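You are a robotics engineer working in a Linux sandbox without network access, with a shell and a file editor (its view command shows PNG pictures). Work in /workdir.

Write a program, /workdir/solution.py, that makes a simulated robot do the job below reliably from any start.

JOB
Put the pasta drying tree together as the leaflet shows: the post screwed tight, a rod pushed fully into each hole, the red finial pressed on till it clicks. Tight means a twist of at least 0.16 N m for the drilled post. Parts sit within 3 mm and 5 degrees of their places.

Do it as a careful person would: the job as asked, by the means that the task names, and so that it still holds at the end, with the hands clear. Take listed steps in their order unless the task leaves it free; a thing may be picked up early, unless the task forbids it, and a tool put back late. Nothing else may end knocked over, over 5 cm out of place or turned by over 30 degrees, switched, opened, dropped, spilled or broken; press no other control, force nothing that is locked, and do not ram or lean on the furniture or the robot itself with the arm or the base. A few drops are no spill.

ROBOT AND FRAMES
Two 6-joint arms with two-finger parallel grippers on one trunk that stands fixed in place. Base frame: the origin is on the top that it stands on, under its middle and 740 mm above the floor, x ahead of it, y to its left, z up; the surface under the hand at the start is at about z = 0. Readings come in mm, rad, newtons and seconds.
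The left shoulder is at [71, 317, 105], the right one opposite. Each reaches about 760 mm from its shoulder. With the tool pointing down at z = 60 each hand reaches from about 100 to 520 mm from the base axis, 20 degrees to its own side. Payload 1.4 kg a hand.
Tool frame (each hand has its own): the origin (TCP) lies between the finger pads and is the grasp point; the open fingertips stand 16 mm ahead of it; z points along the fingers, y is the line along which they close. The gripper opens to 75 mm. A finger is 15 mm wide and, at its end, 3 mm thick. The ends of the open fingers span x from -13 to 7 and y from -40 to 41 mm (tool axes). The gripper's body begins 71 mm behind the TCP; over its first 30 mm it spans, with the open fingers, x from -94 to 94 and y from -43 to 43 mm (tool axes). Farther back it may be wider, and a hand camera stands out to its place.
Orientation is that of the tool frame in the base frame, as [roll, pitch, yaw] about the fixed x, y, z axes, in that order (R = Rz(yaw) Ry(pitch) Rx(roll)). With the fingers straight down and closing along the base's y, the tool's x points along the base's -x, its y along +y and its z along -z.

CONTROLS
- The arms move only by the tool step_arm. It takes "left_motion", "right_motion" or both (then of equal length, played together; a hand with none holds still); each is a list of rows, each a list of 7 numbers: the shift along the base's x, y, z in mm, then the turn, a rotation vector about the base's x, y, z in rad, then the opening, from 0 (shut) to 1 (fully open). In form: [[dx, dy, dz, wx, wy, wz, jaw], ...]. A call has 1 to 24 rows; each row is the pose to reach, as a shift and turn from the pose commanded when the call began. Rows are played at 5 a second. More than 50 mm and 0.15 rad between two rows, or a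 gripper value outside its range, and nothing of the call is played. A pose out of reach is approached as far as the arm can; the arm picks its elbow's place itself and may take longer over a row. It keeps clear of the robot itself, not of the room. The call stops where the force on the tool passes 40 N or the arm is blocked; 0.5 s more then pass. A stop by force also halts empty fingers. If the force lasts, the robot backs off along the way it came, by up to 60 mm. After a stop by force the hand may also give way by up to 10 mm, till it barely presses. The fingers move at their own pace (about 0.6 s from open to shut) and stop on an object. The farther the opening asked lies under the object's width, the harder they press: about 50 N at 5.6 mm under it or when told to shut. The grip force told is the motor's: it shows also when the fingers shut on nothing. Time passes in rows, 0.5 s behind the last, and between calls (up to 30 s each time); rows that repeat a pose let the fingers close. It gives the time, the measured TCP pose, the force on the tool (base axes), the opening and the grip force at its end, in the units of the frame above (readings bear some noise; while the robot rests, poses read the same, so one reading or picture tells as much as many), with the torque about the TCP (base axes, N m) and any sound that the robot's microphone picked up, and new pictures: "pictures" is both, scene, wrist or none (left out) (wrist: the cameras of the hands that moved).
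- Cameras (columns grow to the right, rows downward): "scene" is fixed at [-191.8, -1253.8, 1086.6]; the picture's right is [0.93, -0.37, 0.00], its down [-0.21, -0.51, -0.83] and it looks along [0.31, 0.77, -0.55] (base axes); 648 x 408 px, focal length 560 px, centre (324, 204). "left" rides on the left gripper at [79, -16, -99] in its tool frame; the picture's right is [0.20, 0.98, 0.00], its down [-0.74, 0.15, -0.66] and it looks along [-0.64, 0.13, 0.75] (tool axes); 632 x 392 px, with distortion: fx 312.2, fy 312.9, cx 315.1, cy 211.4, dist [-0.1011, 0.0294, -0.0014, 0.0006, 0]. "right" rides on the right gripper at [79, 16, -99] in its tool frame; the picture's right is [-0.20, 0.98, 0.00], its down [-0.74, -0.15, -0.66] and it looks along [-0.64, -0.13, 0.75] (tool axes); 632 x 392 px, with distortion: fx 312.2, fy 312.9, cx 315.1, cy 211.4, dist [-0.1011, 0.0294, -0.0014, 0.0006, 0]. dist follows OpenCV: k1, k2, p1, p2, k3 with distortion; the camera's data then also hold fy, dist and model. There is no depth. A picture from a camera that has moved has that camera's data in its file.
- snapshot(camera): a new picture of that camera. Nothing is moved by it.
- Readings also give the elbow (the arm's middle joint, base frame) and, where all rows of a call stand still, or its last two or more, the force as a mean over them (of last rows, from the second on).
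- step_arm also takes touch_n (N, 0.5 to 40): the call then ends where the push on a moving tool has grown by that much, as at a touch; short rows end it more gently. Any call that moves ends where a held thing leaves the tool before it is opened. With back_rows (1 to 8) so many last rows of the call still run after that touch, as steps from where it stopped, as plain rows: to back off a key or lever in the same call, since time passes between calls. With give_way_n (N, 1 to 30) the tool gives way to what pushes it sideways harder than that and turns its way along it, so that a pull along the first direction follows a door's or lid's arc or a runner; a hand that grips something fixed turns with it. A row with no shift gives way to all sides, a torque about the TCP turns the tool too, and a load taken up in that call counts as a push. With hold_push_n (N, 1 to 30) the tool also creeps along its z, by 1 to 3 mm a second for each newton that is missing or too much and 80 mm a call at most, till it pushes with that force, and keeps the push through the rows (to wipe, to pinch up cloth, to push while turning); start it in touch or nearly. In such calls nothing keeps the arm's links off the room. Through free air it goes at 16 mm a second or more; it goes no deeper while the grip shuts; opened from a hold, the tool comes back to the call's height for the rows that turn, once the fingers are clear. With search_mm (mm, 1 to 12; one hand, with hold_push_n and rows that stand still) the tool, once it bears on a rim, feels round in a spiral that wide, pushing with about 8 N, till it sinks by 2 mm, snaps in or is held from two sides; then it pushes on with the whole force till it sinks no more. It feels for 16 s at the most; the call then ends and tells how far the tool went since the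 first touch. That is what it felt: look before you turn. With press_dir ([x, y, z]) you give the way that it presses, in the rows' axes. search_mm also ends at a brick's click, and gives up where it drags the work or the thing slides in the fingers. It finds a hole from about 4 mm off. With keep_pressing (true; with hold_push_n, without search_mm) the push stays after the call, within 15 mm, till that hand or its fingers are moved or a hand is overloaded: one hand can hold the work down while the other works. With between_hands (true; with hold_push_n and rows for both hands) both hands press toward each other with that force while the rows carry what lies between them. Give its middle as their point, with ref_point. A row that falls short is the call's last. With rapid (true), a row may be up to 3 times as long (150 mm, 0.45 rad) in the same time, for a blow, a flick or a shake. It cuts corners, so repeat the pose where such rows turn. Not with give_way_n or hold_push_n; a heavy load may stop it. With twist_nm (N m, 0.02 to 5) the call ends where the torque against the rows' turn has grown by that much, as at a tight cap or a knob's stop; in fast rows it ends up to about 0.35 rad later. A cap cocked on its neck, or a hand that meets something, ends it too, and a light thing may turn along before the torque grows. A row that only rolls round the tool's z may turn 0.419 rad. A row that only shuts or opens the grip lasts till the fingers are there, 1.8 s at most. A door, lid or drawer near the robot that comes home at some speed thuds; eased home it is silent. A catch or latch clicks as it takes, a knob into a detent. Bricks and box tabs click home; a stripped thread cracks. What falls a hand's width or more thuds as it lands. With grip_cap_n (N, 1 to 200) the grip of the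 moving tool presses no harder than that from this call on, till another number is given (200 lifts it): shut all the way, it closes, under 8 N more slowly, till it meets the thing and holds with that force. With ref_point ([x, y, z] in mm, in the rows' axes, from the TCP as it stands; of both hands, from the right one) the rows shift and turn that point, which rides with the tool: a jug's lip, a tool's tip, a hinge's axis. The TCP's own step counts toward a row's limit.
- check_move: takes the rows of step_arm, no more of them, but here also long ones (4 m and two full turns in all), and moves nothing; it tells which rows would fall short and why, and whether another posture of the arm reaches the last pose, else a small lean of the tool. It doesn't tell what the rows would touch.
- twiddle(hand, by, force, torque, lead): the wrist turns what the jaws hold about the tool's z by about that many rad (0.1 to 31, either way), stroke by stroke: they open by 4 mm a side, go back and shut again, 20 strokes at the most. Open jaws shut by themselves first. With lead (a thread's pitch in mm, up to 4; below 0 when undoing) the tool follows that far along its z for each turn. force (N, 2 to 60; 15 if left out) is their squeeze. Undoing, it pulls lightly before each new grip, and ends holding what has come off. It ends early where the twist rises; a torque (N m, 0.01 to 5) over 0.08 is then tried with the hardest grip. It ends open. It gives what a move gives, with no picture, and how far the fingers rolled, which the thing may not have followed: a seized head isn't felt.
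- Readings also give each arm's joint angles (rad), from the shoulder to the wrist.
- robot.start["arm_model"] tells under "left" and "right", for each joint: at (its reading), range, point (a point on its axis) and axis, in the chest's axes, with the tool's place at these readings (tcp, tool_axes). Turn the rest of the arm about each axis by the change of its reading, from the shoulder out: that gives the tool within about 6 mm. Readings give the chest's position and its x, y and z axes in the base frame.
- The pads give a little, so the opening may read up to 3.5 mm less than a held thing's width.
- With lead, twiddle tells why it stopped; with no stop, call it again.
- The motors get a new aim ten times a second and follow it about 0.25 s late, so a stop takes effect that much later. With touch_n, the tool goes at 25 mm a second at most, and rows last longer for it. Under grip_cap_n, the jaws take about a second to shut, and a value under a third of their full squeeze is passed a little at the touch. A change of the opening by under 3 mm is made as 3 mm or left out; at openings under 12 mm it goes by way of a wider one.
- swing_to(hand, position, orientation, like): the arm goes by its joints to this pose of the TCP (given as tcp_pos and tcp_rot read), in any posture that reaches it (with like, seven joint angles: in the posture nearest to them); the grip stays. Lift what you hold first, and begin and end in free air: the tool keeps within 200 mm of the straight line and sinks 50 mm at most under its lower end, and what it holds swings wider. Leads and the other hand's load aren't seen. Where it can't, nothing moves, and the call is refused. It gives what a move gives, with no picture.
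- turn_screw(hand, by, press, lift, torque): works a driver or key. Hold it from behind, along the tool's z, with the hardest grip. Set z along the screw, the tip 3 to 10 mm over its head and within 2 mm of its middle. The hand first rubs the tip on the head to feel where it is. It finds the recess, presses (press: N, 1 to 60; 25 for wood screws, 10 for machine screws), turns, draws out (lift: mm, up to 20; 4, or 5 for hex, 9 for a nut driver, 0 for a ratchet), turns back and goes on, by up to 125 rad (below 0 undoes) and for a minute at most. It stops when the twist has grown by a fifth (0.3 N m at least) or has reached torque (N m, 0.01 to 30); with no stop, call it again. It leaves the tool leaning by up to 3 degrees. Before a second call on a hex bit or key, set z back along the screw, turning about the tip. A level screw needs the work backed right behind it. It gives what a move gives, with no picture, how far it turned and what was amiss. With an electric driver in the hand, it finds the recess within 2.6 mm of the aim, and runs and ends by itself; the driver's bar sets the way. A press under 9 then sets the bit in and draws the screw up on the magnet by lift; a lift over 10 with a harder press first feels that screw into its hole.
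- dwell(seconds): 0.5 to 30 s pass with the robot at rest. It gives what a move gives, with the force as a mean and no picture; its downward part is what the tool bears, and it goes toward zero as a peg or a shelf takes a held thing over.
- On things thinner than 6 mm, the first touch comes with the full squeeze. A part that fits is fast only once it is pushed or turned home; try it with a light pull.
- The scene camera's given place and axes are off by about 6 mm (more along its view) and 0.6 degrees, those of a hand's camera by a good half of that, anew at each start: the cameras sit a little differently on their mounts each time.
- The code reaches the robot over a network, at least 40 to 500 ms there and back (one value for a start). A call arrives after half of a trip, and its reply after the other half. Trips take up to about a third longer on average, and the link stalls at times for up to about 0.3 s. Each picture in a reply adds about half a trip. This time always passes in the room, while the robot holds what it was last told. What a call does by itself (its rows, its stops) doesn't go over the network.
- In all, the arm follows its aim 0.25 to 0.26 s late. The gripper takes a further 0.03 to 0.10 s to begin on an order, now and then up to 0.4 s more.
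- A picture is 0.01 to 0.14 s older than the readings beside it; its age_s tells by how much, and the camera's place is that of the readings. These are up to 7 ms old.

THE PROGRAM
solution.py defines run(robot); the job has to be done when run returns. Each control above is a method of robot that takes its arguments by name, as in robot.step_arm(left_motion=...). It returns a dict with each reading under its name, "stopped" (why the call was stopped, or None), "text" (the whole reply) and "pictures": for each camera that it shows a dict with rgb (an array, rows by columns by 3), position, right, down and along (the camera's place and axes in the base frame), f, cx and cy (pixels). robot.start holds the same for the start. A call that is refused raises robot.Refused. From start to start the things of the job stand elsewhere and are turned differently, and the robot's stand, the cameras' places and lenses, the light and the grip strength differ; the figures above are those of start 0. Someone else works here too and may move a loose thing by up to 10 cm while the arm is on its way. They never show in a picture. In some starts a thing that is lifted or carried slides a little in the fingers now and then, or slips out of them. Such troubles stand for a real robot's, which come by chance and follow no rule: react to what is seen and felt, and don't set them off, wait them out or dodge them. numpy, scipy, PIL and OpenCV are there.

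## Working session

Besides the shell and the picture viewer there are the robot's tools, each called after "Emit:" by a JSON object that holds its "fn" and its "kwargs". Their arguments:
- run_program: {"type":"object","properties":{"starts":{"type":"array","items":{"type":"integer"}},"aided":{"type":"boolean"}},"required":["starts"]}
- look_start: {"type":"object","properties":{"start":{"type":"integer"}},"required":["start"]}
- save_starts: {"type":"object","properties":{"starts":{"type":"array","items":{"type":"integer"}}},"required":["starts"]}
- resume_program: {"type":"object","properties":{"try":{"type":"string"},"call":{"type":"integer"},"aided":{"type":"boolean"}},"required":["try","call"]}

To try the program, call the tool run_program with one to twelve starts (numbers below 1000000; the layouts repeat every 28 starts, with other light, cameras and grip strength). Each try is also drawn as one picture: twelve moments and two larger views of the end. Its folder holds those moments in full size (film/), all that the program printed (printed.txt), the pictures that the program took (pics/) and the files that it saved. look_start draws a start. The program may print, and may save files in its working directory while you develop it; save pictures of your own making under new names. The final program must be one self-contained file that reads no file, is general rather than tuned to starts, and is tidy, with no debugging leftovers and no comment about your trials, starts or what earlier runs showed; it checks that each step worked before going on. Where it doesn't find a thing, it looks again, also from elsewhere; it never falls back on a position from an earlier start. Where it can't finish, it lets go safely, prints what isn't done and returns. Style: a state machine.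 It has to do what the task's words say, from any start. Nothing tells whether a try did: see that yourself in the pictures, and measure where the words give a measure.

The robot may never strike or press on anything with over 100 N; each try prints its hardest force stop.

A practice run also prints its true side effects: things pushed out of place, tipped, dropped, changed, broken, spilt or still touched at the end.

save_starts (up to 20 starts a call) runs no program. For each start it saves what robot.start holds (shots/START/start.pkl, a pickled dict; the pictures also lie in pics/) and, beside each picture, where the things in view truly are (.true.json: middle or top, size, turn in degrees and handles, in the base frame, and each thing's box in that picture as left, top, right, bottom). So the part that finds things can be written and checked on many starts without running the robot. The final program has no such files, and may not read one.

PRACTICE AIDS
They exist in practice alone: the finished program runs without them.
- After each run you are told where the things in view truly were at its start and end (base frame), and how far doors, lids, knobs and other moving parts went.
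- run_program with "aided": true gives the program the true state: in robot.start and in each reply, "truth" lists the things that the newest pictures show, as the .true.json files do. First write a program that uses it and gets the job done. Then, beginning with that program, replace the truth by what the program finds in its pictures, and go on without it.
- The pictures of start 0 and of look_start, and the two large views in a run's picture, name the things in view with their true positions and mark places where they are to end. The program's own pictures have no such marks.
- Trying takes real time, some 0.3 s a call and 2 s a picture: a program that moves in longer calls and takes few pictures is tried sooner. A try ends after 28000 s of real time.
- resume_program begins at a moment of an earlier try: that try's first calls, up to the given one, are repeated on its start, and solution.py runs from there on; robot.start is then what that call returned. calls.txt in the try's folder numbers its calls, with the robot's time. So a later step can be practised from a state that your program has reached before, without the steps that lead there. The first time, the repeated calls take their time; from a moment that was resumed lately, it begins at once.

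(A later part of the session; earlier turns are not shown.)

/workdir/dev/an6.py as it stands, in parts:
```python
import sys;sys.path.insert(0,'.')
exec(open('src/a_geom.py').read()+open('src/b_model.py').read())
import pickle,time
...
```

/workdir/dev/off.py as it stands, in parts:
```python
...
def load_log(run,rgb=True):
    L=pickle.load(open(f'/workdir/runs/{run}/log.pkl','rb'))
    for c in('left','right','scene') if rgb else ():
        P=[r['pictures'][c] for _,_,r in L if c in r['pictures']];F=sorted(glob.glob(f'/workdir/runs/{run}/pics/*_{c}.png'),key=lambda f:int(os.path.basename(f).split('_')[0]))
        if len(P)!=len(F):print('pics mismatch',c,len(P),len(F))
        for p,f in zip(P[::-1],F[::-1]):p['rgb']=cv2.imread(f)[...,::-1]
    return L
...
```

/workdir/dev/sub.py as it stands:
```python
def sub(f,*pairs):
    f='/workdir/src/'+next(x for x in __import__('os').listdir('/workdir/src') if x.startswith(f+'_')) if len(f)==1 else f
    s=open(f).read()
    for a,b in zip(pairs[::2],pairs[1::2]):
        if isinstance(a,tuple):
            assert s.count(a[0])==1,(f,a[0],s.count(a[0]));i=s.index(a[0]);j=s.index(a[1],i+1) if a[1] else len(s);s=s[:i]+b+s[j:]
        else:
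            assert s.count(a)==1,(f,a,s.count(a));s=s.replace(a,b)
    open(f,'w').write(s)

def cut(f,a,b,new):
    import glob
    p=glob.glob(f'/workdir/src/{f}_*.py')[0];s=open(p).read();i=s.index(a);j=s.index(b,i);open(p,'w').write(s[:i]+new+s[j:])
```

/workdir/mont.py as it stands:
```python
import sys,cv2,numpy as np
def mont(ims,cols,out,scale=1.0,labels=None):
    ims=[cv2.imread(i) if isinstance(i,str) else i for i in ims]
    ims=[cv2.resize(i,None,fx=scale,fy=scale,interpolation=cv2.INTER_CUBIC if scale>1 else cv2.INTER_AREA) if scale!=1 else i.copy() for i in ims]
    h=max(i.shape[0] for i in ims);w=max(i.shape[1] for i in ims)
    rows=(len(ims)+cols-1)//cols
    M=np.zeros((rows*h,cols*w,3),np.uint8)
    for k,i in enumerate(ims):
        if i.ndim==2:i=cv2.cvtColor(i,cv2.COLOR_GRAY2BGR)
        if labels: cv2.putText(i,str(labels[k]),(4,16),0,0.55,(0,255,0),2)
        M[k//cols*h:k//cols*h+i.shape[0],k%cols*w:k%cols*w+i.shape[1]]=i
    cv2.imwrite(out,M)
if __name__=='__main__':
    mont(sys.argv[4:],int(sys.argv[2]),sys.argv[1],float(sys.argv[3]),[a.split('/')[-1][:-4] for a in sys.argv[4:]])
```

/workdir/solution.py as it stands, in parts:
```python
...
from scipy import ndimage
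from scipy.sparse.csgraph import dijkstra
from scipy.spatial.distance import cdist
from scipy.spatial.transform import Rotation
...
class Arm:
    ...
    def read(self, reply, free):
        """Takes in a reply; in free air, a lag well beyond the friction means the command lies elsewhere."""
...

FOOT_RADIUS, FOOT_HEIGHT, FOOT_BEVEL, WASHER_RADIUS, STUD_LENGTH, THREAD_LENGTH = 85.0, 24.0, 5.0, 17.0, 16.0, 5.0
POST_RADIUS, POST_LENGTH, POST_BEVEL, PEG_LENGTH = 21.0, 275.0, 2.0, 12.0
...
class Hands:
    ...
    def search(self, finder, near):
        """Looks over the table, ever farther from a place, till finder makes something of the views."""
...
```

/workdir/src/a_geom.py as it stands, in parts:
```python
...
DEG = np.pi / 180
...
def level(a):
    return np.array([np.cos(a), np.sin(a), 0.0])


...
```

```bash
cd /workdir && cat src/c_motion.py src/f_world.py
```

```text
# -------------------------------------------------------- keeping arms clear

def body_spheres():
    """Spheres round an arm's links as rows of link, centre in the link's axes, radius."""
    rows = [(1, 0, 0, z, 48) for z in (60, 110, 160, 210, 264)]
    rows += [(2, x, 0, 60, 44) for x in (10, 60, 110, 160, 205, 245)]
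    rows += [(3, 35, 0, 10, 44), (3, 74, 0, 62, 44), (3, 74, 0, 0, 42), (5, 40, 0, 0, 38)]
    rows += [(6, -44, y, -82, 29) for y in (-25, 0, 25)]
    rows += [(6, x, y, -82, 13) for x in (-83, -5) for y in (-31, -10, 10, 31)]
    rows += [(6, x, 0, z, r) for x, z, r in ((0, -118, 11), (20, -116, 12), (40, -113, 14), (60, -110, 16))]
    return np.array(rows, float)


BODY = body_spheres()
FINGER = np.array([[3, 2, 13, 4], [-6, 2, 13, 4], [-1, 3, 4, 5], [-12, 3, 4, 5], [-8, 6, -8, 8], [-20, 6, -8, 8],
                   [-14, 9, -24, 11], [-29, 9, -24, 11], [-19, 13, -41, 15], [-40, 11, -40, 14],
                   [-27, 17, -58, 18], [-52, 15, -62, 19]], float)
CAMERA_BALL = np.array([84.0, 16, -105, 22])
NOTHING = np.zeros((0, 4))
FOREARM_MIDDLE, FIRST_TOOL_BALL, FIRST_FINGER_BALL = 8, 15, len(BODY) + 1


def tool_spheres(hand, width):
    fingers = [(FINGER + [0, width / 2, 0, 0]) * [1, s, 1, 1] for s in (-1, 1)]
    return np.vstack([CAMERA_BALL * [1, -SIDE[hand], 1, 1], *fingers])


def arm_spheres(hand, q, width, held=()):
    """Centres (n, m, 3) and radii (m) of the spheres round an arm and what it holds."""
    extra = np.vstack([tool_spheres(hand, width), np.reshape(held, (-1, 4))])
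    balls = np.vstack([BODY, np.c_[np.full(len(extra), 6), extra]])
    link = balls[:, 0].astype(int)
    points, frames = chain(hand, q)
    return points[:, link] + np.einsum("nmij,mj->nmi", frames[:, link], balls[:, 1:4]), balls[:, 4]


def tool_gap(hand, width, T, other_width):
    """The clearance between a hand's gripper and the other one, whose pose T is given in the first one's axes."""
    mine, theirs = (np.vstack([BODY[FIRST_TOOL_BALL:, 1:], tool_spheres(h, w)]) for h, w in ((hand, width), (OTHER[hand], other_width)))
    return (cdist(mine[:, :3], apply(T, theirs[:, :3])) - mine[:, 3:] - theirs[:, 3]).min()


def beads(c):
    """Spheres along a capsule."""
    count = int(norm(c[3:6] - c[:3]) / (1.5 * c[6])) + 2
    return np.c_[np.linspace(c[:3], c[3:6], count), np.full(count, c[6] + 1)]


FIXTURES = [capsule([-10, 0, 0], [-10, 0, 900], 35), capsule([-10, 0, 0], [-10, 0, 40], 65)] + \
           [capsule(ARM_BASE[h] * [1, 1, 0], ARM_BASE[h], 62) for h in HANDS]


# -------------------------------------------------------------------- motion

class Trouble(Exception):
    """A step did not work out."""


class Arm:
    def __init__(self, hand, reply):
        self.hand, self.model = hand, ArmModel(hand)
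        self.command = pose_read(hand, reply)
        self.jaw = float(np.clip(reply[hand + "_grip_width"], 0, OPEN))
        self.part, self.grip, self.held, self.grasp = None, None, NOTHING, None
        self.bias = np.zeros(6)
        self.read(reply, True)

    def carry(self, part=None, grip=None):
        """Notes the part that the hand carries, and its pose in tool axes."""
        self.part, self.grip = part, grip
        self.held = beads(moved_capsule(grip, part.solid)) if part else NOTHING

    def holds(self, part):
        return self.jaw == 0 and abs(self.width - part.width) < 2.3 + part.width / 10

    def load(self, q):
        if not self.part:
            return np.zeros(6)
        return joint_torques(self.hand, q, -EZ * self.part.weight, self.held[:, :3].mean(0))

    def read(self, reply, free):
        """Takes in a reply; in free air, a lag well beyond the friction means the command lies elsewhere."""
        self.motors = motor_angles(self.hand, reply)
        self.width = reply[self.hand + "_grip_width"]
        load = self.load(self.motors)
        rest = self.motors - load / STIFFNESS
        self.aim = ik(self.hand, self.command)
        if self.aim is None:
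            self.aim, self.command = rest, fk(self.hand, rest)
        lag = self.aim - rest
        band = stiction(self.hand, self.motors, load if free else load - lag * STIFFNESS)
        if free:
            self.aim = rest + np.clip(lag, -band - 0.012, band + 0.012)
            self.command = fk(self.hand, self.aim)
        self.way = np.clip(lag / band, -1, 1)
        self.strain = np.zeros(6) if free else (self.way * band - lag) * STIFFNESS
        self.q = self.motors + self.model.error(self.motors, self.way, load + self.strain)
        self.pose = fk(self.hand, self.q)

    def aim_for(self, q, way, push=None):
        """The motor command that brings the joints to the true angles q when they arrive going this way.

        push is a force for the tool to exert there, and the point in tool axes at which it does."""
        load = self.load(q) - (0 if push is None else joint_torques(self.hand, q, *push))
        return q - self.model.error(q, way, load) - load / STIFFNESS + stiction(self.hand, q, load) * way


def paced(hand, aims, pace):
    """Resamples a path of motor commands into rows that keep within a row's limits."""
    fine = np.vstack([np.linspace(a, b, 8, endpoint=False) for a, b in zip(aims, aims[1:])] + [aims[-1:]])
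    points, frames = chain(hand, fine)
    turns = Rotation.from_matrix(frames[1:, 6] @ frames[:-1, 6].transpose(0, 2, 1)).magnitude()
    cost = np.max([norm(np.diff(points[:, 6], axis=0), axis=1) / 42, turns / 0.135,
                   abs(np.diff(fine, axis=0)).max(1) / 0.2], 0) / pace
    total = np.r_[0, np.cumsum(cost + 1e-9)]
    steps = np.ones(int(total[-1]) + 1) if total[-1] < 1 else np.r_[0.5, np.ones(int(total[-1])), 0.5]
    marks = np.cumsum(steps) / steps.sum() * total[-1]
    return np.column_stack([np.interp(marks, total, fine[:, j]) for j in range(6)])


class Rig:
    """Both arms and their cameras, in true poses."""

    def __init__(self, robot):
        self.robot = robot
        self.arms = {h: Arm(h, robot.start) for h in HANDS}
        self.touching = set()
        self.reply = robot.start

    def take(self, reply):
        self.reply = reply
        for hand, arm in self.arms.items():
            arm.read(reply, hand not in self.touching)

    def play(self, aims, jaws=None, rest=1, **options):
        """Plays rows of motor commands for one or both hands."""
        count = max(len(rows) for rows in aims.values()) + rest
        poses, openings = {}, {}
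        for hand, rows in aims.items():
            poses[hand] = [fk(hand, np.clip(rows[min(i, len(rows) - 1)], COMMAND_LOW, COMMAND_HIGH)) for i in range(count)]
            wanted = np.atleast_1d((jaws or {}).get(hand, self.arms[hand].jaw))
            openings[hand] = [float(wanted[min(i, len(wanted) - 1)]) for i in range(count)]
        for part in np.array_split(np.arange(count), -(-count // 24)):
            motions = {}
            for hand in aims:
                start = self.arms[hand].command
                motions[hand + "_motion"] = [
                    np.r_[poses[hand][i][:3, 3] - start[:3, 3], rotvec(poses[hand][i][:3, :3] @ start[:3, :3].T),
                          np.clip(openings[hand][i] / OPEN, 0, 1)].tolist() for i in part]
            reply = self.robot.step_arm(**motions, **options)
            failure = reply["stopped"] or "out of reach" * ("out of reach" in reply["text"])
            for hand in aims:
                self.arms[hand].command = pose_read(hand, reply) if failure else poses[hand][part[-1]]
                self.arms[hand].jaw = openings[hand][part[-1]]
            self.take(reply)
            if failure:
                #: say('  STOP', _n(self), extra(reply))
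                raise Trouble(f"a move ended early ({failure})")

    def rows(self, hand, path, pace=1.0, push=None):
        """Rows of motor commands along a path of true joint angles."""
        arm = self.arms[hand]
        aims, way, last = [arm.aim], arm.way, arm.q
        for q in path:
            way = np.clip(way + (q - last) / 0.002, -1, 1)
            aims.append(arm.aim_for(q, way, push))
            last = q
        return paced(hand, np.array(aims), pace)

    def follow(self, hand, path, pace=1.0, jaw=None, push=None, **options):
        if path is None or np.isnan(path).any():
            raise Trouble(f"the {hand} arm finds no way")
        self.play({hand: self.rows(hand, path, pace, push)}, None if jaw is None else {hand: jaw}, **options)

    def creep(self, hand, T, out, point):
        """Comes in to a pose with each joint going one way, so that it trails its command alike each time.

        That is repeated, with the miss taken off, till a point of the tool arrives on its line."""
        arm, goal = self.arms[hand], ik(hand, T)
        run = goal - ik(hand, shifted(T, 6 * out))
        way = np.where(run < 0, -1.0, 1.0)
        run = way * (np.maximum(abs(run), 0.008) + 2.2 * stiction(hand, goal, arm.load(goal)))
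        for _ in range(3):
            aim = arm.aim_for(goal, way) + arm.bias
            rows = [paced(hand, np.array([arm.aim, aim - run]), 0.4), aim - np.outer([1, 0.7, 0.45, 0.25, 0.1, 0], run)]
            self.play({hand: np.vstack(rows)})
            arm.bias = np.clip(arm.bias + 0.6 * (goal - arm.q), -0.02, 0.02)
            if norm(across(apply(arm.pose, point) - apply(T, point), out)) < 1.0:
                break

    def press(self, hand, step, forces, point):
        """Moves on by a short step, with the command as far ahead as it is now, and then adds each force in turn."""
        arm = self.arms[hand]
        aims = [arm.aim, arm.aim + ik(hand, shifted(arm.pose, step)) - arm.q]
        aims += [aims[1] + joint_torques(hand, arm.q, force, point) / STIFFNESS for force in forces]
        legs = [np.linspace(a, b, 4)[[1, 2, 3, 3]] for a, b in zip(aims, aims[1:]) if abs(b - a).max() > 1e-4]
        self.play({hand: np.vstack(legs)})

    def lean(self, pushes):
        """Has each hand exert a force: pushes holds its joint angles, the force and the point in tool axes."""
        aims = {h: self.arms[h].aim_for(q, np.zeros(6), push) for h, (q, *push) in pushes.items()}
        count = max(len(paced(h, np.array([self.arms[h].aim, aim]), 0.35)) for h, aim in aims.items())
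        self.play({h: np.linspace(self.arms[h].aim, aim, count + 2)[1:] for h, aim in aims.items()}, rest=3)

    def jiggle(self, series):
        """Plays pushes like those of lean in quick succession. For a moment, an arm can give more than it can keep up."""
        self.play({h: [self.arms[h].aim_for(pushes[h][0], np.zeros(6), pushes[h][1:]) for pushes in series] for h in series[0]},
                  rest=2, rapid=True)

    def relax(self, *hands):
        self.lean({hand: (self.arms[hand].q, np.zeros(3), np.zeros(3)) for hand in hands})

    def shake_down(self, hand):
        """A dying wiggle leaves the joints in the middle of their friction, which tells where the command lies."""
        arm = self.arms[hand]
        self.touching.add(hand)
        band = stiction(hand, arm.q, arm.load(arm.q)) * [1, 1, -1, 1, -1, 1]
        band /= max(1, *norm((jacobian(hand, arm.q) @ band).reshape(2, 3), axis=1) / [10.5, 0.032])
        self.play({hand: arm.aim + np.outer([2.4, -2, 1.7, -1.45, 1.2, -1, 0.8, -0.6, 0], band)})
        arm.command, arm.bias = fk(hand, arm.motors - arm.load(arm.q) / STIFFNESS), np.zeros(6)
        self.touching.discard(hand)
        self.take(self.reply)

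    def set_jaw(self, hand, width):
        self.play({hand: [self.arms[hand].aim]}, {hand: width}, rest=2)
        return self.arms[hand].width

    def look(self, hand, margin=3):
        arm = self.arms[hand]
        picture = self.robot.snapshot(camera=hand)["pictures"][hand]
        view = View(picture, arm.pose @ arm.model.mount)
        for hull in finger_hulls(arm.width):
            view.hide(apply(arm.pose, hull), margin)
        return view


# ------------------------------------------------------------- planning moves

LOW_THINGS = 45.0
JOINT_COST = np.array([2.0, 2, 1.5, 1.3, 1.3, 1.2])


def clutter_spheres(points, heights):
    """Spheres round the clusters of spots that stand higher than the parts on the table."""
    points = points[(heights > LOW_THINGS + 25) & (norm(points[:, :2], axis=1) < 1000)]
    points = points[(cdist(points, points) < 35).sum(1) > 2]
    kept = points[np.unique(np.round(points / 35), axis=0, return_index=True)[1]]
    return np.c_[kept, np.full(len(kept), 28.0)]


class World:
    """The table and what stands on it, for keeping the arms clear of them and of each other."""

    def __init__(self, rig):
        self.rig, self.arms = rig, rig.arms
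        self.up, self.base = EZ, np.zeros(3)
        self.things = {}
        self.clutter = NOTHING
        self.random = np.random.default_rng(0)

    def height(self, points):
        return (points - self.base) @ self.up

    def body(self, hand, q, width, held):
        """An arm as spheres that the other one keeps off, its links by a wider berth than its tool."""
        centres, radii = arm_spheres(hand, q, width, held)
        return np.c_[centres[0], radii + 10 * (np.arange(len(radii)) < FOREARM_MIDDLE)]

    def gaps(self, hand, qs, width=None, held=None, other=None, touch=(), floor=LOW_THINGS, things=None):
        """The least clearance of each posture. The fingers and their load may meet the things named in touch."""
        arm = self.arms[hand]
        centres, radii = arm_spheres(hand, qs, arm.width if width is None else width, arm.held if held is None else held)
        gaps = self.height(centres) - floor
        if "table" in touch:
            gaps[:, FIRST_FINGER_BALL:] = 1e3
        for name, capsules in (self.things if things is None else things).items():
            part = slice(FIRST_FINGER_BALL if name in touch else None)
            gaps[:, part] = np.minimum(gaps[:, part], capsule_gaps(centres[:, part], capsules))
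        gaps = np.minimum(gaps, capsule_gaps(centres, FIXTURES[:2]))
        tool = centres[:, FIRST_TOOL_BALL:]
        own = norm(tool[:, :, None] - centres[:, None, :FOREARM_MIDDLE], axis=-1) - radii[:FOREARM_MIDDLE]
        gaps[:, FIRST_TOOL_BALL:] = np.min([gaps[:, FIRST_TOOL_BALL:], capsule_gaps(tool, FIXTURES[2:]), own.min(-1)], 0)
        mate = self.arms[OTHER[hand]]
        balls = np.vstack([self.clutter, self.body(mate.hand, mate.q, mate.width, mate.held) if other is None else other])
        if len(balls):
            gaps = np.minimum(gaps, (cdist(centres.reshape(-1, 3), balls[:, :3]) - balls[:, 3]).min(1).reshape(gaps.shape))
        return (gaps - radii).min(1)

    def route(self, hand, goal, attempts, margin=18.0, **allow):
        """A path of joint angles that keeps clear, or None. If need be, random branches grow from both ends till they meet."""
        ends = np.array([self.arms[hand].q, goal])
        tight = np.minimum(self.gaps(hand, ends, **allow) - 3, margin)
        if tight[1] < -6:
            return None

        def dense(a, b):
            return np.linspace(a, b, int(abs((b - a) * JOINT_COST).max() / 0.07) + 2)[1:]

        def free(qs):
            away = abs((qs[:, None] - ends) * JOINT_COST).max(2)
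            wrist = chain(hand, qs * [0, 1, 1, 1, 1, 1])[0][:, 4, 0] - ARM_BASE[hand][0]
            return (wrist > 55) & (self.gaps(hand, qs, **allow) > np.minimum((tight + 20 * away).min(1), margin))

        def nearest(branches, q):
            return branches[norm((np.array([branch[-1] for branch in branches]) - q) * JOINT_COST, axis=1).argmin()]

        def shortened(stops):
            qs, path = np.vstack([dense(a, b) for a, b in zip(stops, stops[1:])]), stops[:1]
            while len(qs):
                far = next((i for i in range(len(qs) - 1, 0, -3) if free(dense(path[-1], qs[i])).all()), 0)
                path, qs = path + list(dense(path[-1], qs[far])), qs[far + 1:]
            return np.array(path[1:])

        seeds = np.vstack([ends, np.c_[ends[:, :1], [HOME[1:]] * 2], ends - [0, 0.35, 0.3, 0, 0, 0]])
        sides, tip = [[[q]] for q in ends], goal
        for attempt in range(attempts):
            if tip is not None and free(dense(*(nearest(side, tip)[-1] for side in sides))).all():
                return shortened(nearest(sides[0], tip) + nearest(sides[1], tip)[::-1])
            target = self.random.normal(self.random.dirichlet(np.full(6, 0.3)) @ seeds, self.random.uniform(0, 0.2 + attempt ** 0.5 / 30))
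            target = np.clip(target, Q_LOW + [0.2, 0.3, 0.6, 0.15, 0.3, 0.15], Q_HIGH - [0.2, 0.3, 0.15, 0.15, 0.3, 0.15])
            branch = nearest(sides[attempt % 2], target)
            qs = dense(branch[-1], target)
            count = np.r_[free(qs), False].argmin()
            tip = qs[count * 3 // 4] if count > 1 else None
            if tip is not None:
                sides[attempt % 2].append(branch + [tip])
        return None

    def within(self, hand, T, q, spare):
        """Whether postures keep something to spare to every limit."""
        wrist = (T @ WRIST)[..., :2] - ARM_BASE[hand][:2]
        return (abs(q[..., 4]) < 1.41 - spare) & (q[..., 2] > 2 * spare - 1.1) & (norm(wrist, axis=-1) > 70) & \
            (slack(q) > spare) & (slack(q - self.arms[hand].model.offset) > spare)

    def reach(self, hand, T, spare=0.06, like=None):
        """Joint angles for a tool pose; None if it is out of reach."""
        q = ik(hand, T)
        return q if q is not None and self.within(hand, T, q, spare) and (like is None or abs(q - like).max() < 0.5) else None

    def straight(self, hand, A, B, about=(0, 0, 0), spare=0.02):
        """Joint angles that carry a point of the tool straight from pose A to pose B; None if out of reach."""
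        turn, a, b = rotvec(B[:3, :3] @ A[:3, :3].T), apply(A, about), apply(B, about)
        path = []
        for t in np.linspace(0, 1, int(max(norm(b - a) / 12, norm(turn) / 0.06)) + 2)[1:]:
            q = self.reach(hand, shifted(turned(A, rot(t * turn), a), t * (b - a)), spare, path[-1] if path else None)
            if q is None:
                return None
            path.append(q)

    def approach(self, hand, T, back, margin=5.0, spare=0.08, **allow):
        """Joint angles from a step back, given in tool axes, up to a pose; None unless they are in reach and clear."""
        path = []
        for t in (0, 1, 0.5):
            path.append(self.reach(hand, T @ pose(p=t * back), spare))
            if path[-1] is None:
                return None
        path = np.roll(path, -1, 0)
        return path if self.gaps(hand, path, **allow).min() > margin else None

    def strength(self, hand, q, way, point):
        """How hard a point of the tool can push this way, before the command lies too far off or out of range."""
        give = joint_torques(hand, q, way, point) / STIFFNESS
        shift, turn = np.split(jacobian(hand, q) @ give, 2)
        behind = shift - 80 * np.cross(turn, fk(hand, q)[:3, 2])
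        offset = self.arms[hand].model.offset
        room = np.where(give > 0, COMMAND_HIGH - q + np.minimum(offset, 0), q - COMMAND_LOW - np.maximum(offset, 0)) - 0.02
        return min(55 / norm(behind), 80 / norm(shift), (room / np.maximum(abs(give), 1e-9)).min())

    def screens(self, hand):
        """What may stand between a hand's camera and the work: the other arm."""
        arm = self.arms[OTHER[hand]]
        centres, radii = arm_spheres(arm.hand, arm.q, arm.width)
        return list(np.c_[centres[0], centres[0], radii])

    def viewpoint(self, hand, points, distance, dislike, touch=()):
        """A clear posture from which the camera sees the points; dislike rates the direction from them to it."""
        arm, count = self.arms[hand], 40000
        cameras = random_turns(self.random, count)
        out = -unit(np.einsum("nij,nj->ni", cameras[:, :3, :3], self.random.normal([0, -0.2, 1], [0.12, 0.08, 0], (count, 3))))
        far = 0.9 + self.random.exponential(0.3, count)
        cameras[:, :3, 3] = np.mean(points, 0) + out * distance * far[:, None]
        tools = cameras @ inv(arm.model.mount)
        qs = ik_all(hand, tools)
        cameras, out, far, qs = (a[self.within(hand, tools, qs, 0.1)] for a in (cameras, out, far, qs))
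        seen = (points - cameras[:, None, :3, 3]) @ cameras[:, :3, :3]
        x, y = abs(seen[..., 0] / seen[..., 2]), seen[..., 1] / seen[..., 2]
        cut_off, behind_fingers = (x > 0.85) | (abs(y + 0.24) > 0.39), (x > 0.17) & (y > -0.2)
        cost = np.maximum(8 * cut_off, 3 * behind_fingers).mean(-1)
        cost += np.array([dislike(o) for o in out]) + 2 * far + 0.25 * abs((qs - arm.q) * JOINT_COST).max(1)
        screens = self.screens(hand) + [c for name, capsules in self.things.items() if name not in touch for c in capsules]
        best, least = None, np.inf
        for i in np.argsort(cost):
            if cost[i] < least:
                total = cost[i] + 5 * hidden(cameras[i, :3, 3], points, screens).mean()
                if total < least and self.gaps(hand, qs[i], arm.width if arm.part else OPEN) > 22:
                    best, least = qs[i], total
        return best
```

```bash
cd /workdir && sed -n 130,140p src/b_model.py && python3 - <<'E'
exec(open('dev/sub.py').read())
sub('a','from scipy.sparse.csgraph import dijkstra\n','')
sub('e','STUD_LENGTH, THREAD_LENGTH = 85.0, 24.0, 5.0, 17.0, 16.0, 5.0','STUD_LENGTH = 85.0, 24.0, 5.0, 17.0, 16.0')
import re
s=open('src/b_model.py').read()
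m=re.search(r'def picture_pose\(picture\):\n(?:    .*\n)+\n*',s);print(repr(m.group(0)))
open('src/b_model.py','w').write(s.replace(m.group(0),''))
E
python3 build.py final && python3 dev/names.py solution.py -u; ./dry 4 5; python3 build.py dev/job.py 6000 V=2 MOST_SLANT=0.011;  python3 dev/names.py solution.py; cat dev/guard.py
```

```text
        cv2.polylines(self.clear, [hull], True, 0, 2 * margin)


def picture_pose(picture):
    axes = np.column_stack([picture[k] for k in ("right", "down", "along")])
    return pose(Rotation.from_matrix(axes).as_matrix(), picture["position"])


def motor_angles(hand, reply):
    """The motors' angles, averaged over the two readings that tell them."""
    q, other = joints_read(hand, reply), ik(hand, pose_read(hand, reply))
'def picture_pose(picture):\n    axes = np.column_stack([picture[k] for k in ("right", "down", "along")])\n    return pose(Rotation.from_matrix(axes).as_matrix(), picture["position"])\n\n\n'
unused globals ['run']
unused attrs []
unused methods []
unknown self attrs []
1 The tree is put together.
1 5 done [28, 28, 27, 26, 26, 26, 26, 26, 26, 28] pass 2 back 0 find 3 sim 1421 cpu 47
1 The tree is put together.
1 4 done [28, 28, 28, 28, 28, 28, 28, 28, 28, 28] pass 2 back 0 find 2 sim 1424 cpu 51
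unknown self attrs []

def _guard(seconds):
    import os, signal, sys, threading, traceback
    def late(*a):
        raise KeyboardInterrupt('watchdog')
    try:
        signal.signal(signal.SIGALRM, late); signal.alarm(int(seconds))
    except Exception as e:
        print('no alarm', e)
    def kill():
        print('WATCHDOG kill')
        for f in sys._current_frames().values(): print(''.join(traceback.format_stack(f)))
        sys.stdout.flush(); os._exit(1)
    t = threading.Timer(seconds + 60, kill); t.daemon = True; t.start()
```

Emit:
{"fn": "run_program", "kwargs": {"starts": [32,39,50], "aided": true}}

```text
start 32: the program ran to its end; ended at 1764 s after 836 calls; force stops 0; side effects: none; picture: runs/041_start32/film.png
truly, at the start (base frame, mm): pasta tree foot middle [262.0, -96.0, 20.0], turned 104.0 degrees; beech rod middle [379.0, 156.0, 24.0], turned 19.0 degrees; beech rod middle [364.0, 198.0, 24.0], turned 19.0 degrees; beech rod middle [350.0, 241.0, 24.0], turned 19.0 degrees; beech rod middle [336.0, 284.0, 24.0], turned 19.0 degrees; beech rod middle [321.0, 326.0, 24.0], turned 19.0 degrees; beech rod middle [287.0, -348.0, 24.0], turned -1.0 degrees; beech rod middle [286.0, -393.0, 24.0], turned -1.0 degrees; beech rod middle [285.0, -438.0, 24.0], turned -1.0 degrees; beech rod middle [283.0, -483.0, 24.0], turned -1.0 degrees; drilled post middle [332.0, -283.0, 35.0], turned -91.0 degrees; red finial middle [402.0, 395.0, 26.0], turned -171.0 degrees; left rod board middle [385.0, 262.0, 12.0], turned -71.0 degrees; right rod board middle [326.0, -379.0, 18.0], turned -91.0 degrees; pasta tree leaflet middle [635.0, -400.0, 133.0], turned -89.0 degrees; yellow t-shirt middle [548.0, -51.0, 32.0],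 its own corners (two of the hem, then the upper outer ends) [[469.0, -55.0, 1.0], [541.0, -47.0, 1.0], [597.0, -149.0, 1.0], [493.0, 26.0, 1.0]], the middle of its top edge [632.0, -73.0, 5.0], 21% lying open
truly, at the end (base frame, mm): pasta tree foot middle [319.0, -77.0, 20.0], turned 8.0 degrees; beech rod middle [337.0, -149.0, 208.0], turned 104.0 degrees; beech rod middle [379.0, -120.0, 226.0], turned -35.0 degrees; beech rod middle [393.0, -71.0, 244.0], turned -175.0 degrees; beech rod middle [373.0, -26.0, 262.0], turned 43.0 degrees; beech rod middle [328.0, -3.0, 280.0], turned -97.0 degrees; beech rod middle [277.0, -16.0, 136.0], turned -56.0 degrees; beech rod middle [248.0, -57.0, 154.0], turned -15.0 degrees; beech rod middle [252.0, -109.0, 172.0], turned 25.0 degrees; beech rod middle [288.0, -144.0, 190.0], turned 65.0 degrees; drilled post middle [319.0, -77.0, 168.0], turned -146.0 degrees; red finial middle [319.0, -77.0, 317.0], turned 28.0 degrees; right rod board middle [326.0, -375.0, 18.0], turned -92.0 degrees; left rod board middle [385.0, 263.0, 12.0], turned -71.0 degrees; pasta tree leaflet middle [635.0, -400.0, 133.0], turned -89.0 degrees
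The tree is put together.

start 39: the program ran to its end; ended at 2215 s after 922 calls; force stops 0; side effects: none; picture: runs/041_start39/film.png
truly, at the start (base frame, mm): pasta tree foot middle [361.0, 192.0, 20.0], turned -100.0 degrees; beech rod middle [363.0, 413.0, 24.0], turned 0.0 degrees; beech rod middle [363.0, 458.0, 24.0], turned 0.0 degrees; beech rod middle [363.0, 503.0, 24.0], turned 0.0 degrees; beech rod middle [363.0, 548.0, 24.0], turned 0.0 degrees; beech rod middle [400.0, 613.0, 14.0], turned -7.0 degrees; beech rod middle [326.0, -91.0, 24.0], turned -3.0 degrees; beech rod middle [324.0, -136.0, 24.0], turned -3.0 degrees; beech rod middle [321.0, -181.0, 24.0], turned -3.0 degrees; beech rod middle [319.0, -226.0, 24.0], turned -3.0 degrees; drilled post middle [373.0, -27.0, 35.0], turned -93.0 degrees; red finial middle [288.0, 327.0, 18.0], turned 8.0 degrees; right rod board middle [365.0, -123.0, 18.0], turned -93.0 degrees; left rod board middle [403.0, 512.0, 12.0], turned -90.0 degrees; pasta tree leaflet middle [661.0, -136.0, 133.0], turned -88.0 degrees
truly, at the end (base frame, mm): pasta tree foot middle [355.0, 164.0, 20.0], turned -3.0 degrees; beech rod middle [383.0, 96.0, 136.0], turned 112.0 degrees; beech rod middle [421.0, 131.0, 154.0], turned 153.0 degrees; beech rod middle [427.0, 182.0, 172.0], turned -166.0 degrees; beech rod middle [400.0, 223.0, 190.0], turned -128.0 degrees; beech rod middle [306.0, 220.0, 226.0], turned -49.0 degrees; beech rod middle [353.0, 238.0, 208.0], turned -88.0 degrees; beech rod middle [282.0, 174.0, 244.0], turned 172.0 degrees; beech rod middle [335.0, 93.0, 280.0], turned -106.0 degrees; drilled post middle [355.0, 164.0, 168.0], turned 22.0 degrees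; red finial middle [355.0, 164.0, 317.0], turned 101.0 degrees; left rod board middle [403.0, 510.0, 12.0], turned -90.0 degrees
Trouble: the tree isn't where it was.
Trouble: the finial isn't seen in the right hand.
Trouble: the post's top isn't seen.
The tree is put together.

start 50: the program ran to its end; ended at 1728 s after 856 calls; force stops 0; side effects: none; picture: runs/041_start50/film.png
truly, at the start (base frame, mm): pasta tree foot middle [336.0, -71.0, 20.0], turned -97.0 degrees; beech rod middle [366.0, 218.0, 24.0], turned 3.0 degrees; beech rod middle [364.0, 263.0, 24.0], turned 3.0 degrees; beech rod middle [362.0, 308.0, 24.0], turned 3.0 degrees; beech rod middle [359.0, 353.0, 24.0], turned 3.0 degrees; beech rod middle [492.0, 405.0, 14.0], turned 79.0 degrees; beech rod middle [333.0, -293.0, 24.0], turned -1.0 degrees; beech rod middle [332.0, -338.0, 24.0], turned -1.0 degrees; beech rod middle [332.0, -383.0, 24.0], turned -1.0 degrees; beech rod middle [331.0, -428.0, 24.0], turned -1.0 degrees; drilled post middle [377.0, -228.0, 35.0], turned -91.0 degrees; red finial middle [519.0, 287.0, 26.0], turned -174.0 degrees; left rod board middle [401.0, 320.0, 12.0], turned -87.0 degrees; right rod board middle [372.0, -323.0, 18.0], turned -91.0 degrees; pasta tree leaflet middle [677.0, -378.0, 133.0], turned -89.0 degrees; t-shirt leaflet middle [279.0, -395.0, -123.0], turned -90.0 degrees
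truly, at the end (base frame, mm): pasta tree foot middle [331.0, -85.0, 20.0], turned -169.0 degrees; beech rod middle [350.0, -156.0, 208.0], turned -75.0 degrees; beech rod middle [391.0, -128.0, 224.0], turned -36.0 degrees; beech rod middle [404.0, -77.0, 244.0], turned 6.0 degrees; beech rod middle [382.0, -31.0, 260.0], turned -133.0 degrees; beech rod middle [339.0, -11.0, 278.0], turned 83.0 degrees; beech rod middle [289.0, -23.0, 134.0], turned -56.0 degrees; beech rod middle [259.0, -65.0, 152.0], turned -16.0 degrees; beech rod middle [265.0, -119.0, 172.0], turned 27.0 degrees; beech rod middle [300.0, -152.0, 190.0], turned 65.0 degrees; drilled post middle [331.0, -85.0, 168.0], turned -144.0 degrees; red finial middle [331.0, -85.0, 317.0], turned -154.0 degrees; right rod board middle [372.0, -324.0, 18.0], turned -91.0 degrees; left rod board middle [402.0, 321.0, 12.0], turned -87.0 degrees; t-shirt leaflet middle [279.0, -395.0, -123.0], turned -90.0 degrees
Trouble: the rod stands out.
The tree is put together.
```

```bash
cd /workdir; for r in runs/041*; do echo == $r; grep -a "slant\|pinch\|after\|TROUBLE\|  rod \|push\|EXC\|STOP" $r/out.txt | grep -v "^> " | cut -c1-220; done
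```

```text
== runs/041_start32
  push 8:5 11:10 14:16 17:24 17:30 20:30 H [ 2.  -1.7 -0.2]
  rod 267 0 needed 14.0 of 28.09 proud [ 1.8 19.2 -0.2] 0.4 [np.float64(0.5)]
  slant 0.1 0.98 0.0
  push 8:4 11:7 14:14 17:21 17:30 17:32 H [-0.5  1.8  0.3]
  rod 321 1 needed 14.0 of 28.21 proud [ 0.3  6.7 -0.1] 0.4 [np.float64(-0.0)]
  slant 0.6 0.96 1.0
  push 8:7 11:14 14:23 14:32 14:32 H [-2.9  2.8  0.3]
  rod 375 2 needed 11.0 of 28.44 proud [0.1 1. ] 0.9 [np.float64(-0.2)]
  slant -0.4 0.95 0.0
  push 8:4 11:9 14:16 14:24 14:31 17:31 H [-0.9  1.5  0.2]
  rod 432 3 needed 14.0 of 28.56 proud [0.9 0.9] 0.9 [np.float64(-0.0)]
  slant 0.2 0.94 0.0
  push 8:5 11:9 14:16 17:24 17:31 17:31 H [-3.8  4.2  0.8]
  rod 492 4 needed 14.0 of 28.72 proud [0.7 1.7] 0.4 [np.float64(-0.3)]
  slant 0.2 0.87 0.0
  push 8:5 11:9 14:15 17:23 17:30 17:33 20:33 H [-5.7  3.9  0.5]
  rod 554 5 needed 14.0 of 28.58 proud [0.  1.2] 0.9 [np.float64(0.2)]
  slant 0.0 0.93 0.0
  push 8:4 11:5 14:5 17:11 20:18 20:26 20:31 23:33 H [-7.4  4.6  1.4]
  rod 623 6 needed 20.0 of 28.72 proud [ 0.  -1.6] 0.4 [np.float64(0.2)]
  slant -0.2 0.98 0.0
  push 8:4 11:7 14:11 17:17 20:25 20:32 20:32 H [-4.7  3.1  1.7]
  rod 688 7 needed 14.0 of 28.72 proud [0.  1.2] 0.9 [np.float64(-0.2)]
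  slant 0.1 0.98 0.0
  push 8:5 11:5 14:10 17:16 20:24 20:33 20:33 H [-3.   2.9  1.3]
  rod 752 8 needed 17.0 of 28.72 proud [ 0.  -2.6] 0.9 [np.float64(-0.3)]
  slant 0.1 0.98 0.0
== runs/041_start39
  push 8:5 11:10 14:18 14:26 14:33 17:33 H [ 0.9 -0.5  0.8]
  rod 359 0 needed 14.0 of 28.72 proud [ 0.  -0.7] 0.9 [np.float64(0.5)]
  slant -0.1 0.93 0.0
  push 8:5 11:11 14:19 14:29 14:34 17:34 H [-0.9 -2.6  0.4]
  rod 412 1 needed 14.0 of 28.72 proud [ 0.  -0.3] 0.9 [np.float64(-0.4)]
  slant 0.4 0.92 0.0
  push 8:4 11:7 14:15 14:22 14:29 17:32 20:32 H [ 2.4 -0.5  1. ]
  TROUBLE 466 the tree isn't where it was [('check_rod', 2500), ('see_rod', 2479)]
  rod 479 2 needed 14.0 of 28.72 proud [0.4 0.8] 0.9 [np.float64(0.5)]
  slant 0.4 0.93 0.0
  push 8:4 11:4 14:10 17:20 17:29 17:32 20:33 H [ 0.4 -0.3  0.1]
  rod 531 3 needed 17.0 of 26.67 proud [0.  1.2] 0.9 [np.float64(0.8)]
  slant -0.1 0.85 0.0
  push 8:4 11:7 14:16 14:24 14:32 14:32 17:33 H [ 0.1 -0.6 -0.1]
  rod 581 4 needed 14.0 of 26.85 proud [ 0.  -0.4] 0.9 [np.float64(-0.2)]
  slant 0.2 0.87 1.0
  push 8:5 11:12 11:19 14:28 14:32(5) 17:32(5) H [-1.7 -0.7  0.1]
  rod 634 5 needed 11.0 of 26.92 proud [0.  2.4] 0.9 [np.float64(-0.0)]
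  slant -0.5 1.00 0.0
  push 8:4 11:6 14:9 17:17 17:25 17:32 17:34 20:34(4) H [0.8 1.3 0.2]
  rod 687 6 needed 17.0 of 27.48 proud [ 0.  -0.2] 0.9 [np.float64(0.3)]
  slant 0.3 0.95 0.0
  push 8:4 11:8 14:15 17:25 17:32(5) 17:32(6) H [ 1.   1.2 -0.2]
  rod 749 7 needed 14.0 of 27.51 proud [0. 2.] 0.9 [np.float64(0.2)]
  slant -0.6 0.98 -1.0
  push 8:5 11:13 11:21 11:29(5) 11:30(6) 14:31(7) H [1.8 0.8 0.5]
  rod 813 8 needed 11.0 of 28.72 proud [ 1.3 -1.2] 0.9 [np.float64(0.0)]
  slant -0.3 1.00 0.0
  TROUBLE 860 the finial isn't seen in the right hand [('pass_finial', 2602), ('pass_over', 2341), ('hand_over', 1784)]
  TROUBLE 882 the post's top isn't seen [('set_finial', 2630), ('enter', 1810), ('measure', 2623)]
== runs/041_start50
  push 8:5 11:9 14:15 17:24 17:32 17:33 H [-0.9  1.1  0.5]
  rod 252 0 needed 14.0 of 28.72 proud [ 0.  21.9  1.5] 1.3 [np.float64(1.1)]
  slant -1.3 0.92 -2.0
  slant -2.1 0.62 -2.0
  push 8:19(4) 8:27 8:30 11:30 H [-4.6  4.7  0.5]
  rod 308 1 needed 8.0 of 28.72 proud [2.1 2. ] 1.3 [np.float64(-0.3)]
  slant 2.8 0.60 -2.0
  push 8:7 11:12 14:20 14:27 14:32 17:32 H [0.1 1.1 0.2]
  rod 367 2 needed 11.0 of 28.72 proud [0.  1.7] 0.4 [np.float64(0.3)]
  slant 0.2 0.96 0.0
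  push 8:6 11:10 14:17 17:26 17:31 20:32 H [-1.9  2.5  1. ]
  rod 423 3 needed 14.0 of 28.72 proud [0.5 2.1] 1.3 [np.float64(-0.7)]
  slant 0.0 0.96 0.0
  push 8:7 11:13 14:23 14:31 14:32 H [-2.   3.7  0.7]
  rod 484 4 needed 11.0 of 28.72 proud [0.2 1.3] 0.9 [np.float64(0.3)]
  slant -1.9 0.82 0.0
  slant -0.2 0.89 0.0
  push 8:9 11:22(4) 11:27 14:32 17:32 H [-11.2   9.1   0.8]
  rod 551 5 needed 11.0 of 27.46 proud [ 0.1  3.6 15.9] 1.3 [np.float64(0.2)]
  TROUBLE 551 the rod stands out []
  push 8:28 11:28 14:28 17:28 20:28 23:28 26:28 29:29 H [ 2.4 -0.8  1.3]
  rod 573 5 needed 16.0 of 27.15 proud [3.1 1.9] 0.9 [np.float64(-0.2)]
  slant -1.4 0.91 -2.0
  slant -1.5 0.75 -2.0
  pinch 579 0.65 [ 0.8  1.4 -3.6]
  after -2.0
  push 8:4 11:5 14:8 17:14 20:21 23:29 23:33 26:34(6) H [-2.6  4.   1.3]
  rod 646 6 needed 17.0 of 28.72 proud [0.  1.9] 0.9 [np.float64(0.1)]
  slant -0.2 0.87 0.0
  push 8:5 11:8 14:14 17:21 17:27 20:33 23:33 H [-2.6  2.2  2. ]
  rod 710 7 needed 14.0 of 28.72 proud [0.  2.1] 0.9 [np.float64(1.0)]
  slant 1.1 0.55 -2.0
  push 8:4 11:8 14:15 17:24 17:31 17:31 H [-4.   4.1  1.7]
  rod 770 8 needed 14.0 of 28.72 proud [ 0.7 -0.3] 0.9 [np.float64(0.9)]
  slant 2.2 0.60 -2.0
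```

View /workdir/runs/041_start39/film.png

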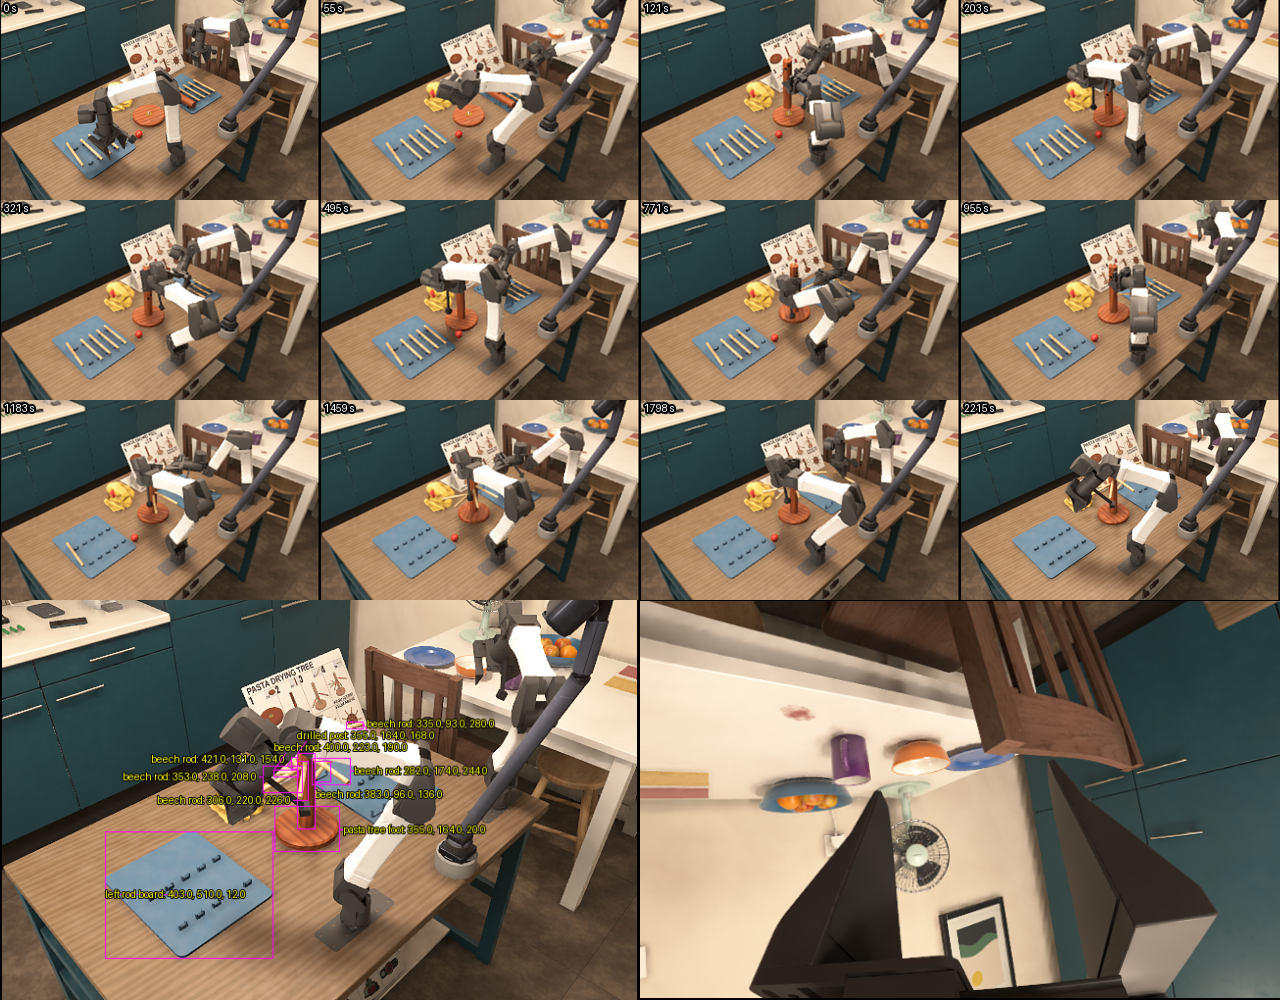

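```bash
cd /workdir && cat > dev/t60.py <<'E'
exec(open('/workdir/dev/off.py').read())
run=sys.argv[1];L=load_log(run,False);last={}
for i,(n,a,r) in enumerate(L):
    T=r.get('truth',[]) 
    if n!='snapshot':continue
    p=[t for t in T if t['name']=='drilled post']
    if not p or abs(p[0]['centre'][2]-168)>1:continue
    p=p[0];row={}
    for t in T:
        if t['name']=='beech rod' and t['centre'][2]>120:
            k=round((t['centre'][2]-136)/18);d=np.array(t['centre'][:2])-p['centre'][:2];a_=(p['yaw']-90+40*k)*DEG
            al=d@level(a_)[:2];lat=d@level(a_+np.pi/2)[:2]
            if abs(lat)<8 and 70<abs(al)<106:row[k]='%3.0f %4.1f %2.0f %2.0f %s'%(abs(al)-74,lat*np.sign(al),t['centre'][2]-136-18*k,(t['yaw']-p['yaw']-40*k)%180-90,t.get('tilt'))
    if len(sys.argv)>2:
        ks=list(map(int,sys.argv[2:]))
        if any(k in row for k in ks):print(i,'t%d'%r.get('time',0),[row.get(k) for k in ks])
print(T[:3])
E
python3 dev/t60.py 041_start50 0 1 5 | awk 'NR<60 || NR%6==0' | cut -c1-700
```

```text
234 t0 [' 28 -3.1 -1 -2 167', None, None]
236 t0 [' 28 -3.1 -1 -3 167', None, None]
248 t0 ['  1 -2.2 -2 -2 165', None, None]
250 t0 ['  1 -2.2 -2 -2 165', None, None]
252 t0 ['  1 -2.2 -2 -2 165', None, None]
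254 t0 ['  1 -2.2 -2 -2 165', None, None]
256 t0 ['  1 -2.2 -2 -2 165', None, None]
259 t0 ['  1 -2.2 -2 -2 165', None, None]
265 t0 [' -0 -2.2 -2 -2 168', None, None]
268 t0 [' -0 -2.2 -2 -2 168', None, None]
274 t0 [' -0 -2.2 -2 -2 168', None, None]
275 t0 [' -0 -2.2 -2 -2 168', None, None]
276 t0 [' -0 -2.2 -2 -2 168', None, None]
283 t0 [' -0 -2.2 -2 -2 168', None, None]
287 t0 [' -0 -2.2 -2 -2 169', None, None]
290 t0 [' -0 -2.2 -2 -2 169', None, None]
292 t0 [' -0 -2.2 -2 -2 169', ' 25  0.3  0  0 3', None]
303 t0 [' -1 -2.4 -2 -2 169', ' -0 -0.3 -2 -1 5', None]
306 t0 [' -1 -2.4 -2 -2 169', ' -0 -0.3 -2 -1 5', None]
308 t0 [' -1 -2.4 -2 -2 169', ' -0 -0.3 -2 -1 5', None]
310 t0 [' -1 -2.4 -2 -2 169', ' -0 -0.3 -2 -1 5', None]
313 t0 [' -1 -2.4 -2 -2 169', ' -0 -0.3 -2 -1 5', None]
320 t0 ['  1 -1.7 -2 -2 168', '  0 -0.9 -2 -1 6', None]
323 t0 ['  1 -1.7 -2 -2 168', '  0 -0.9 -2 -1 6', None]
329 t0 ['  1 -1.7 -2 -2 168', '  0 -0.9 -2 -1 6', None]
330 t0 ['  1 -1.7 -2 -2 168', '  0 -0.9 -2 -1 6', None]
331 t0 ['  1 -1.7 -2 -2 168', '  0 -0.9 -2 -1 6', None]
339 t0 ['  1 -1.7 -2 -2 168', '  0 -0.9 -2 -1 6', None]
343 t0 [' -0 -1.4 -2 -2 169', '  0 -0.9 -2 -1 7', None]
347 t0 [' -0 -1.4 -2 -2 169', '  0 -0.9 -2 -1 8', None]
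351 t0 [' -0 -2.3 -2 -2 169', ' -0 -1.4 -2 -2 8', None]
353 t0 [' -0 -1.4 -2 -2 169', '  1 -1.8 -2 -2 9', None]
365 t0 [' -0 -1.4 -2 -1 169', '  0 -2.3 -2 -2 11', None]
367 t0 [' -0 -1.4 -2 -1 169', '  0 -2.3 -2 -2 11', None]
369 t0 [' -0 -1.4 -2 -1 169', '  0 -2.3 -2 -2 11', None]
372 t0 [' -0 -1.4 -2 -1 169', '  0 -2.3 -2 -2 11', None]
378 t0 ['  0 -1.8 -2 -2 169', ' -0 -1.4 -2 -2 11', None]
381 t0 ['  0 -1.8 -2 -2 169', ' -0 -1.4 -2 -2 11', None]
387 t0 ['  0 -1.8 -2 -2 169', ' -0 -1.4 -2 -2 11', None]
388 t0 ['  0 -1.8 -2 -2 169', ' -0 -1.4 -2 -2 11', None]
389 t0 ['  0 -1.8 -2 -2 169', ' -0 -1.4 -2 -2 11', None]
397 t0 ['  0 -1.8 -2 -2 169', ' -0 -1.4 -2 -2 11', None]
401 t0 ['  0 -1.8 -2 -1 168', ' -0 -1.4 -2 -2 11', None]
405 t0 ['  0 -1.8 -2 -1 168', ' -0 -2.3 -2 -2 11', None]
407 t0 ['  0 -1.8 -2 -1 168', ' -0 -1.4 -2 -2 11', None]
419 t0 ['  1 -1.8 -2 -1 169', ' -0 -2.7 -2 -2 11', None]
421 t0 ['  1 -1.8 -2 -1 169', ' -0 -2.7 -2 -2 11', None]
423 t0 ['  1 -1.8 -2 -1 169', ' -0 -2.7 -2 -2 11', None]
425 t0 ['  1 -1.8 -2 -1 169', ' -0 -2.7 -2 -2 11', None]
428 t0 ['  1 -1.8 -2 -1 169', ' -0 -2.7 -2 -2 11', None]
434 t0 ['  1 -1.4 -2 -1 169', '  1 -2.3 -2 -2 11', None]
437 t0 ['  1 -1.4 -2 -1 169', '  1 -2.3 -2 -2 11', None]
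443 t0 ['  1 -1.4 -2 -1 169', '  1 -2.3 -2 -2 11', None]
444 t0 ['  1 -1.4 -2 -1 169', '  1 -2.3 -2 -2 11', None]
445 t0 ['  1 -1.4 -2 -1 169', '  1 -2.3 -2 -2 11', None]
452 t0 ['  1 -1.4 -2 -1 169', '  1 -2.3 -2 -2 11', None]
453 t0 ['  1 -1.4 -2 -1 169', '  1 -2.3 -2 -2 11', None]
454 t0 ['  1 -1.4 -2 -1 169', '  1 -2.3 -2 -2 11', None]
460 t0 ['  1 -1.4 -2 -1 169', '  1 -2.3 -2 -2 11', None]
464 t0 ['  1 -1.4 -2 -1 168', '  1 -2.3 -2 -2 11', None]
489 t0 ['  0 -2.6 -2 -2 169', '  0 -3.1 -2 -2 11', None]
509 t0 [' -0 -2.6 -2 -2 169', ' -0 -3.2 -2 -2 11', None]
532 t0 [' -0 -1.6 -2 -1 168', '  0 -2.5 -2 -2 11', None]
553 t0 ['  0 -2.1 -2 -2 169', ' -1 -2.6 -2 -2 11', '  0  0.3 -2  0 101']
584 t0 ['  0 -2.1 -2 -2 169', '  1 -2.6 -2 -2 11', '  0  0.3 -2  0 112']
606 t0 ['  0 -1.7 -2 -2 169', '  0 -1.7 -2 -2 11', ' -0 -2.7 -2 -2 104']
627 t0 ['  0 -1.7 -2 -1 168', '  0 -1.7 -2 -2 11', '  0 -1.4 -2 -2 104']
658 t0 ['  0 -1.2 -2 -2 169', '  0 -2.8 -2 -2 11', '  0 -2.6 -2 -2 101']
677 t0 ['  0 -1.2 -2 -2 169', '  0 -2.8 -2 -2 11', '  0 -2.6 -2 -2 101']
697 t0 ['  0 -1.2 -2 -2 169', ' -0 -2.1 -2 -2 11', '  0 -2.6 -2 -2 101']
730 t0 ['  0 -1.9 -2 -2 169', '  0 -2.4 -2 -2 11', ' -0 -1.7 -2 -1 101']
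748 t0 ['  0 -1.9 -2 -2 169', '  0 -2.4 -2 -2 11', ' -0 -1.7 -2 -1 101']
775 t0 ['  0 -1.0 -2 -1 168', ' -0 -0.6 -2 -1 10', ' -0 -2.0 -2 -1 101']
793 t0 ['  1 -2.5 -2 -2 169', '  1 -2.0 -2 -2 11', ' -0 -2.1 -2 -2 101']
814 t0 ['  1 -2.5 -2 -2 169', '  1 -2.0 -2 -2 11', ' -0 -2.1 -2 -2 101']
833 t0 ['  1 -2.5 -2 -2 169', '  1 -2.0 -2 -2 11', ' -0 -2.1 -2 -2 101']
854 t0 ['  1 -2.5 -2 -2 169', '  1 -2.0 -2 -2 11', ' -0 -2.1 -2 -2 101']
```

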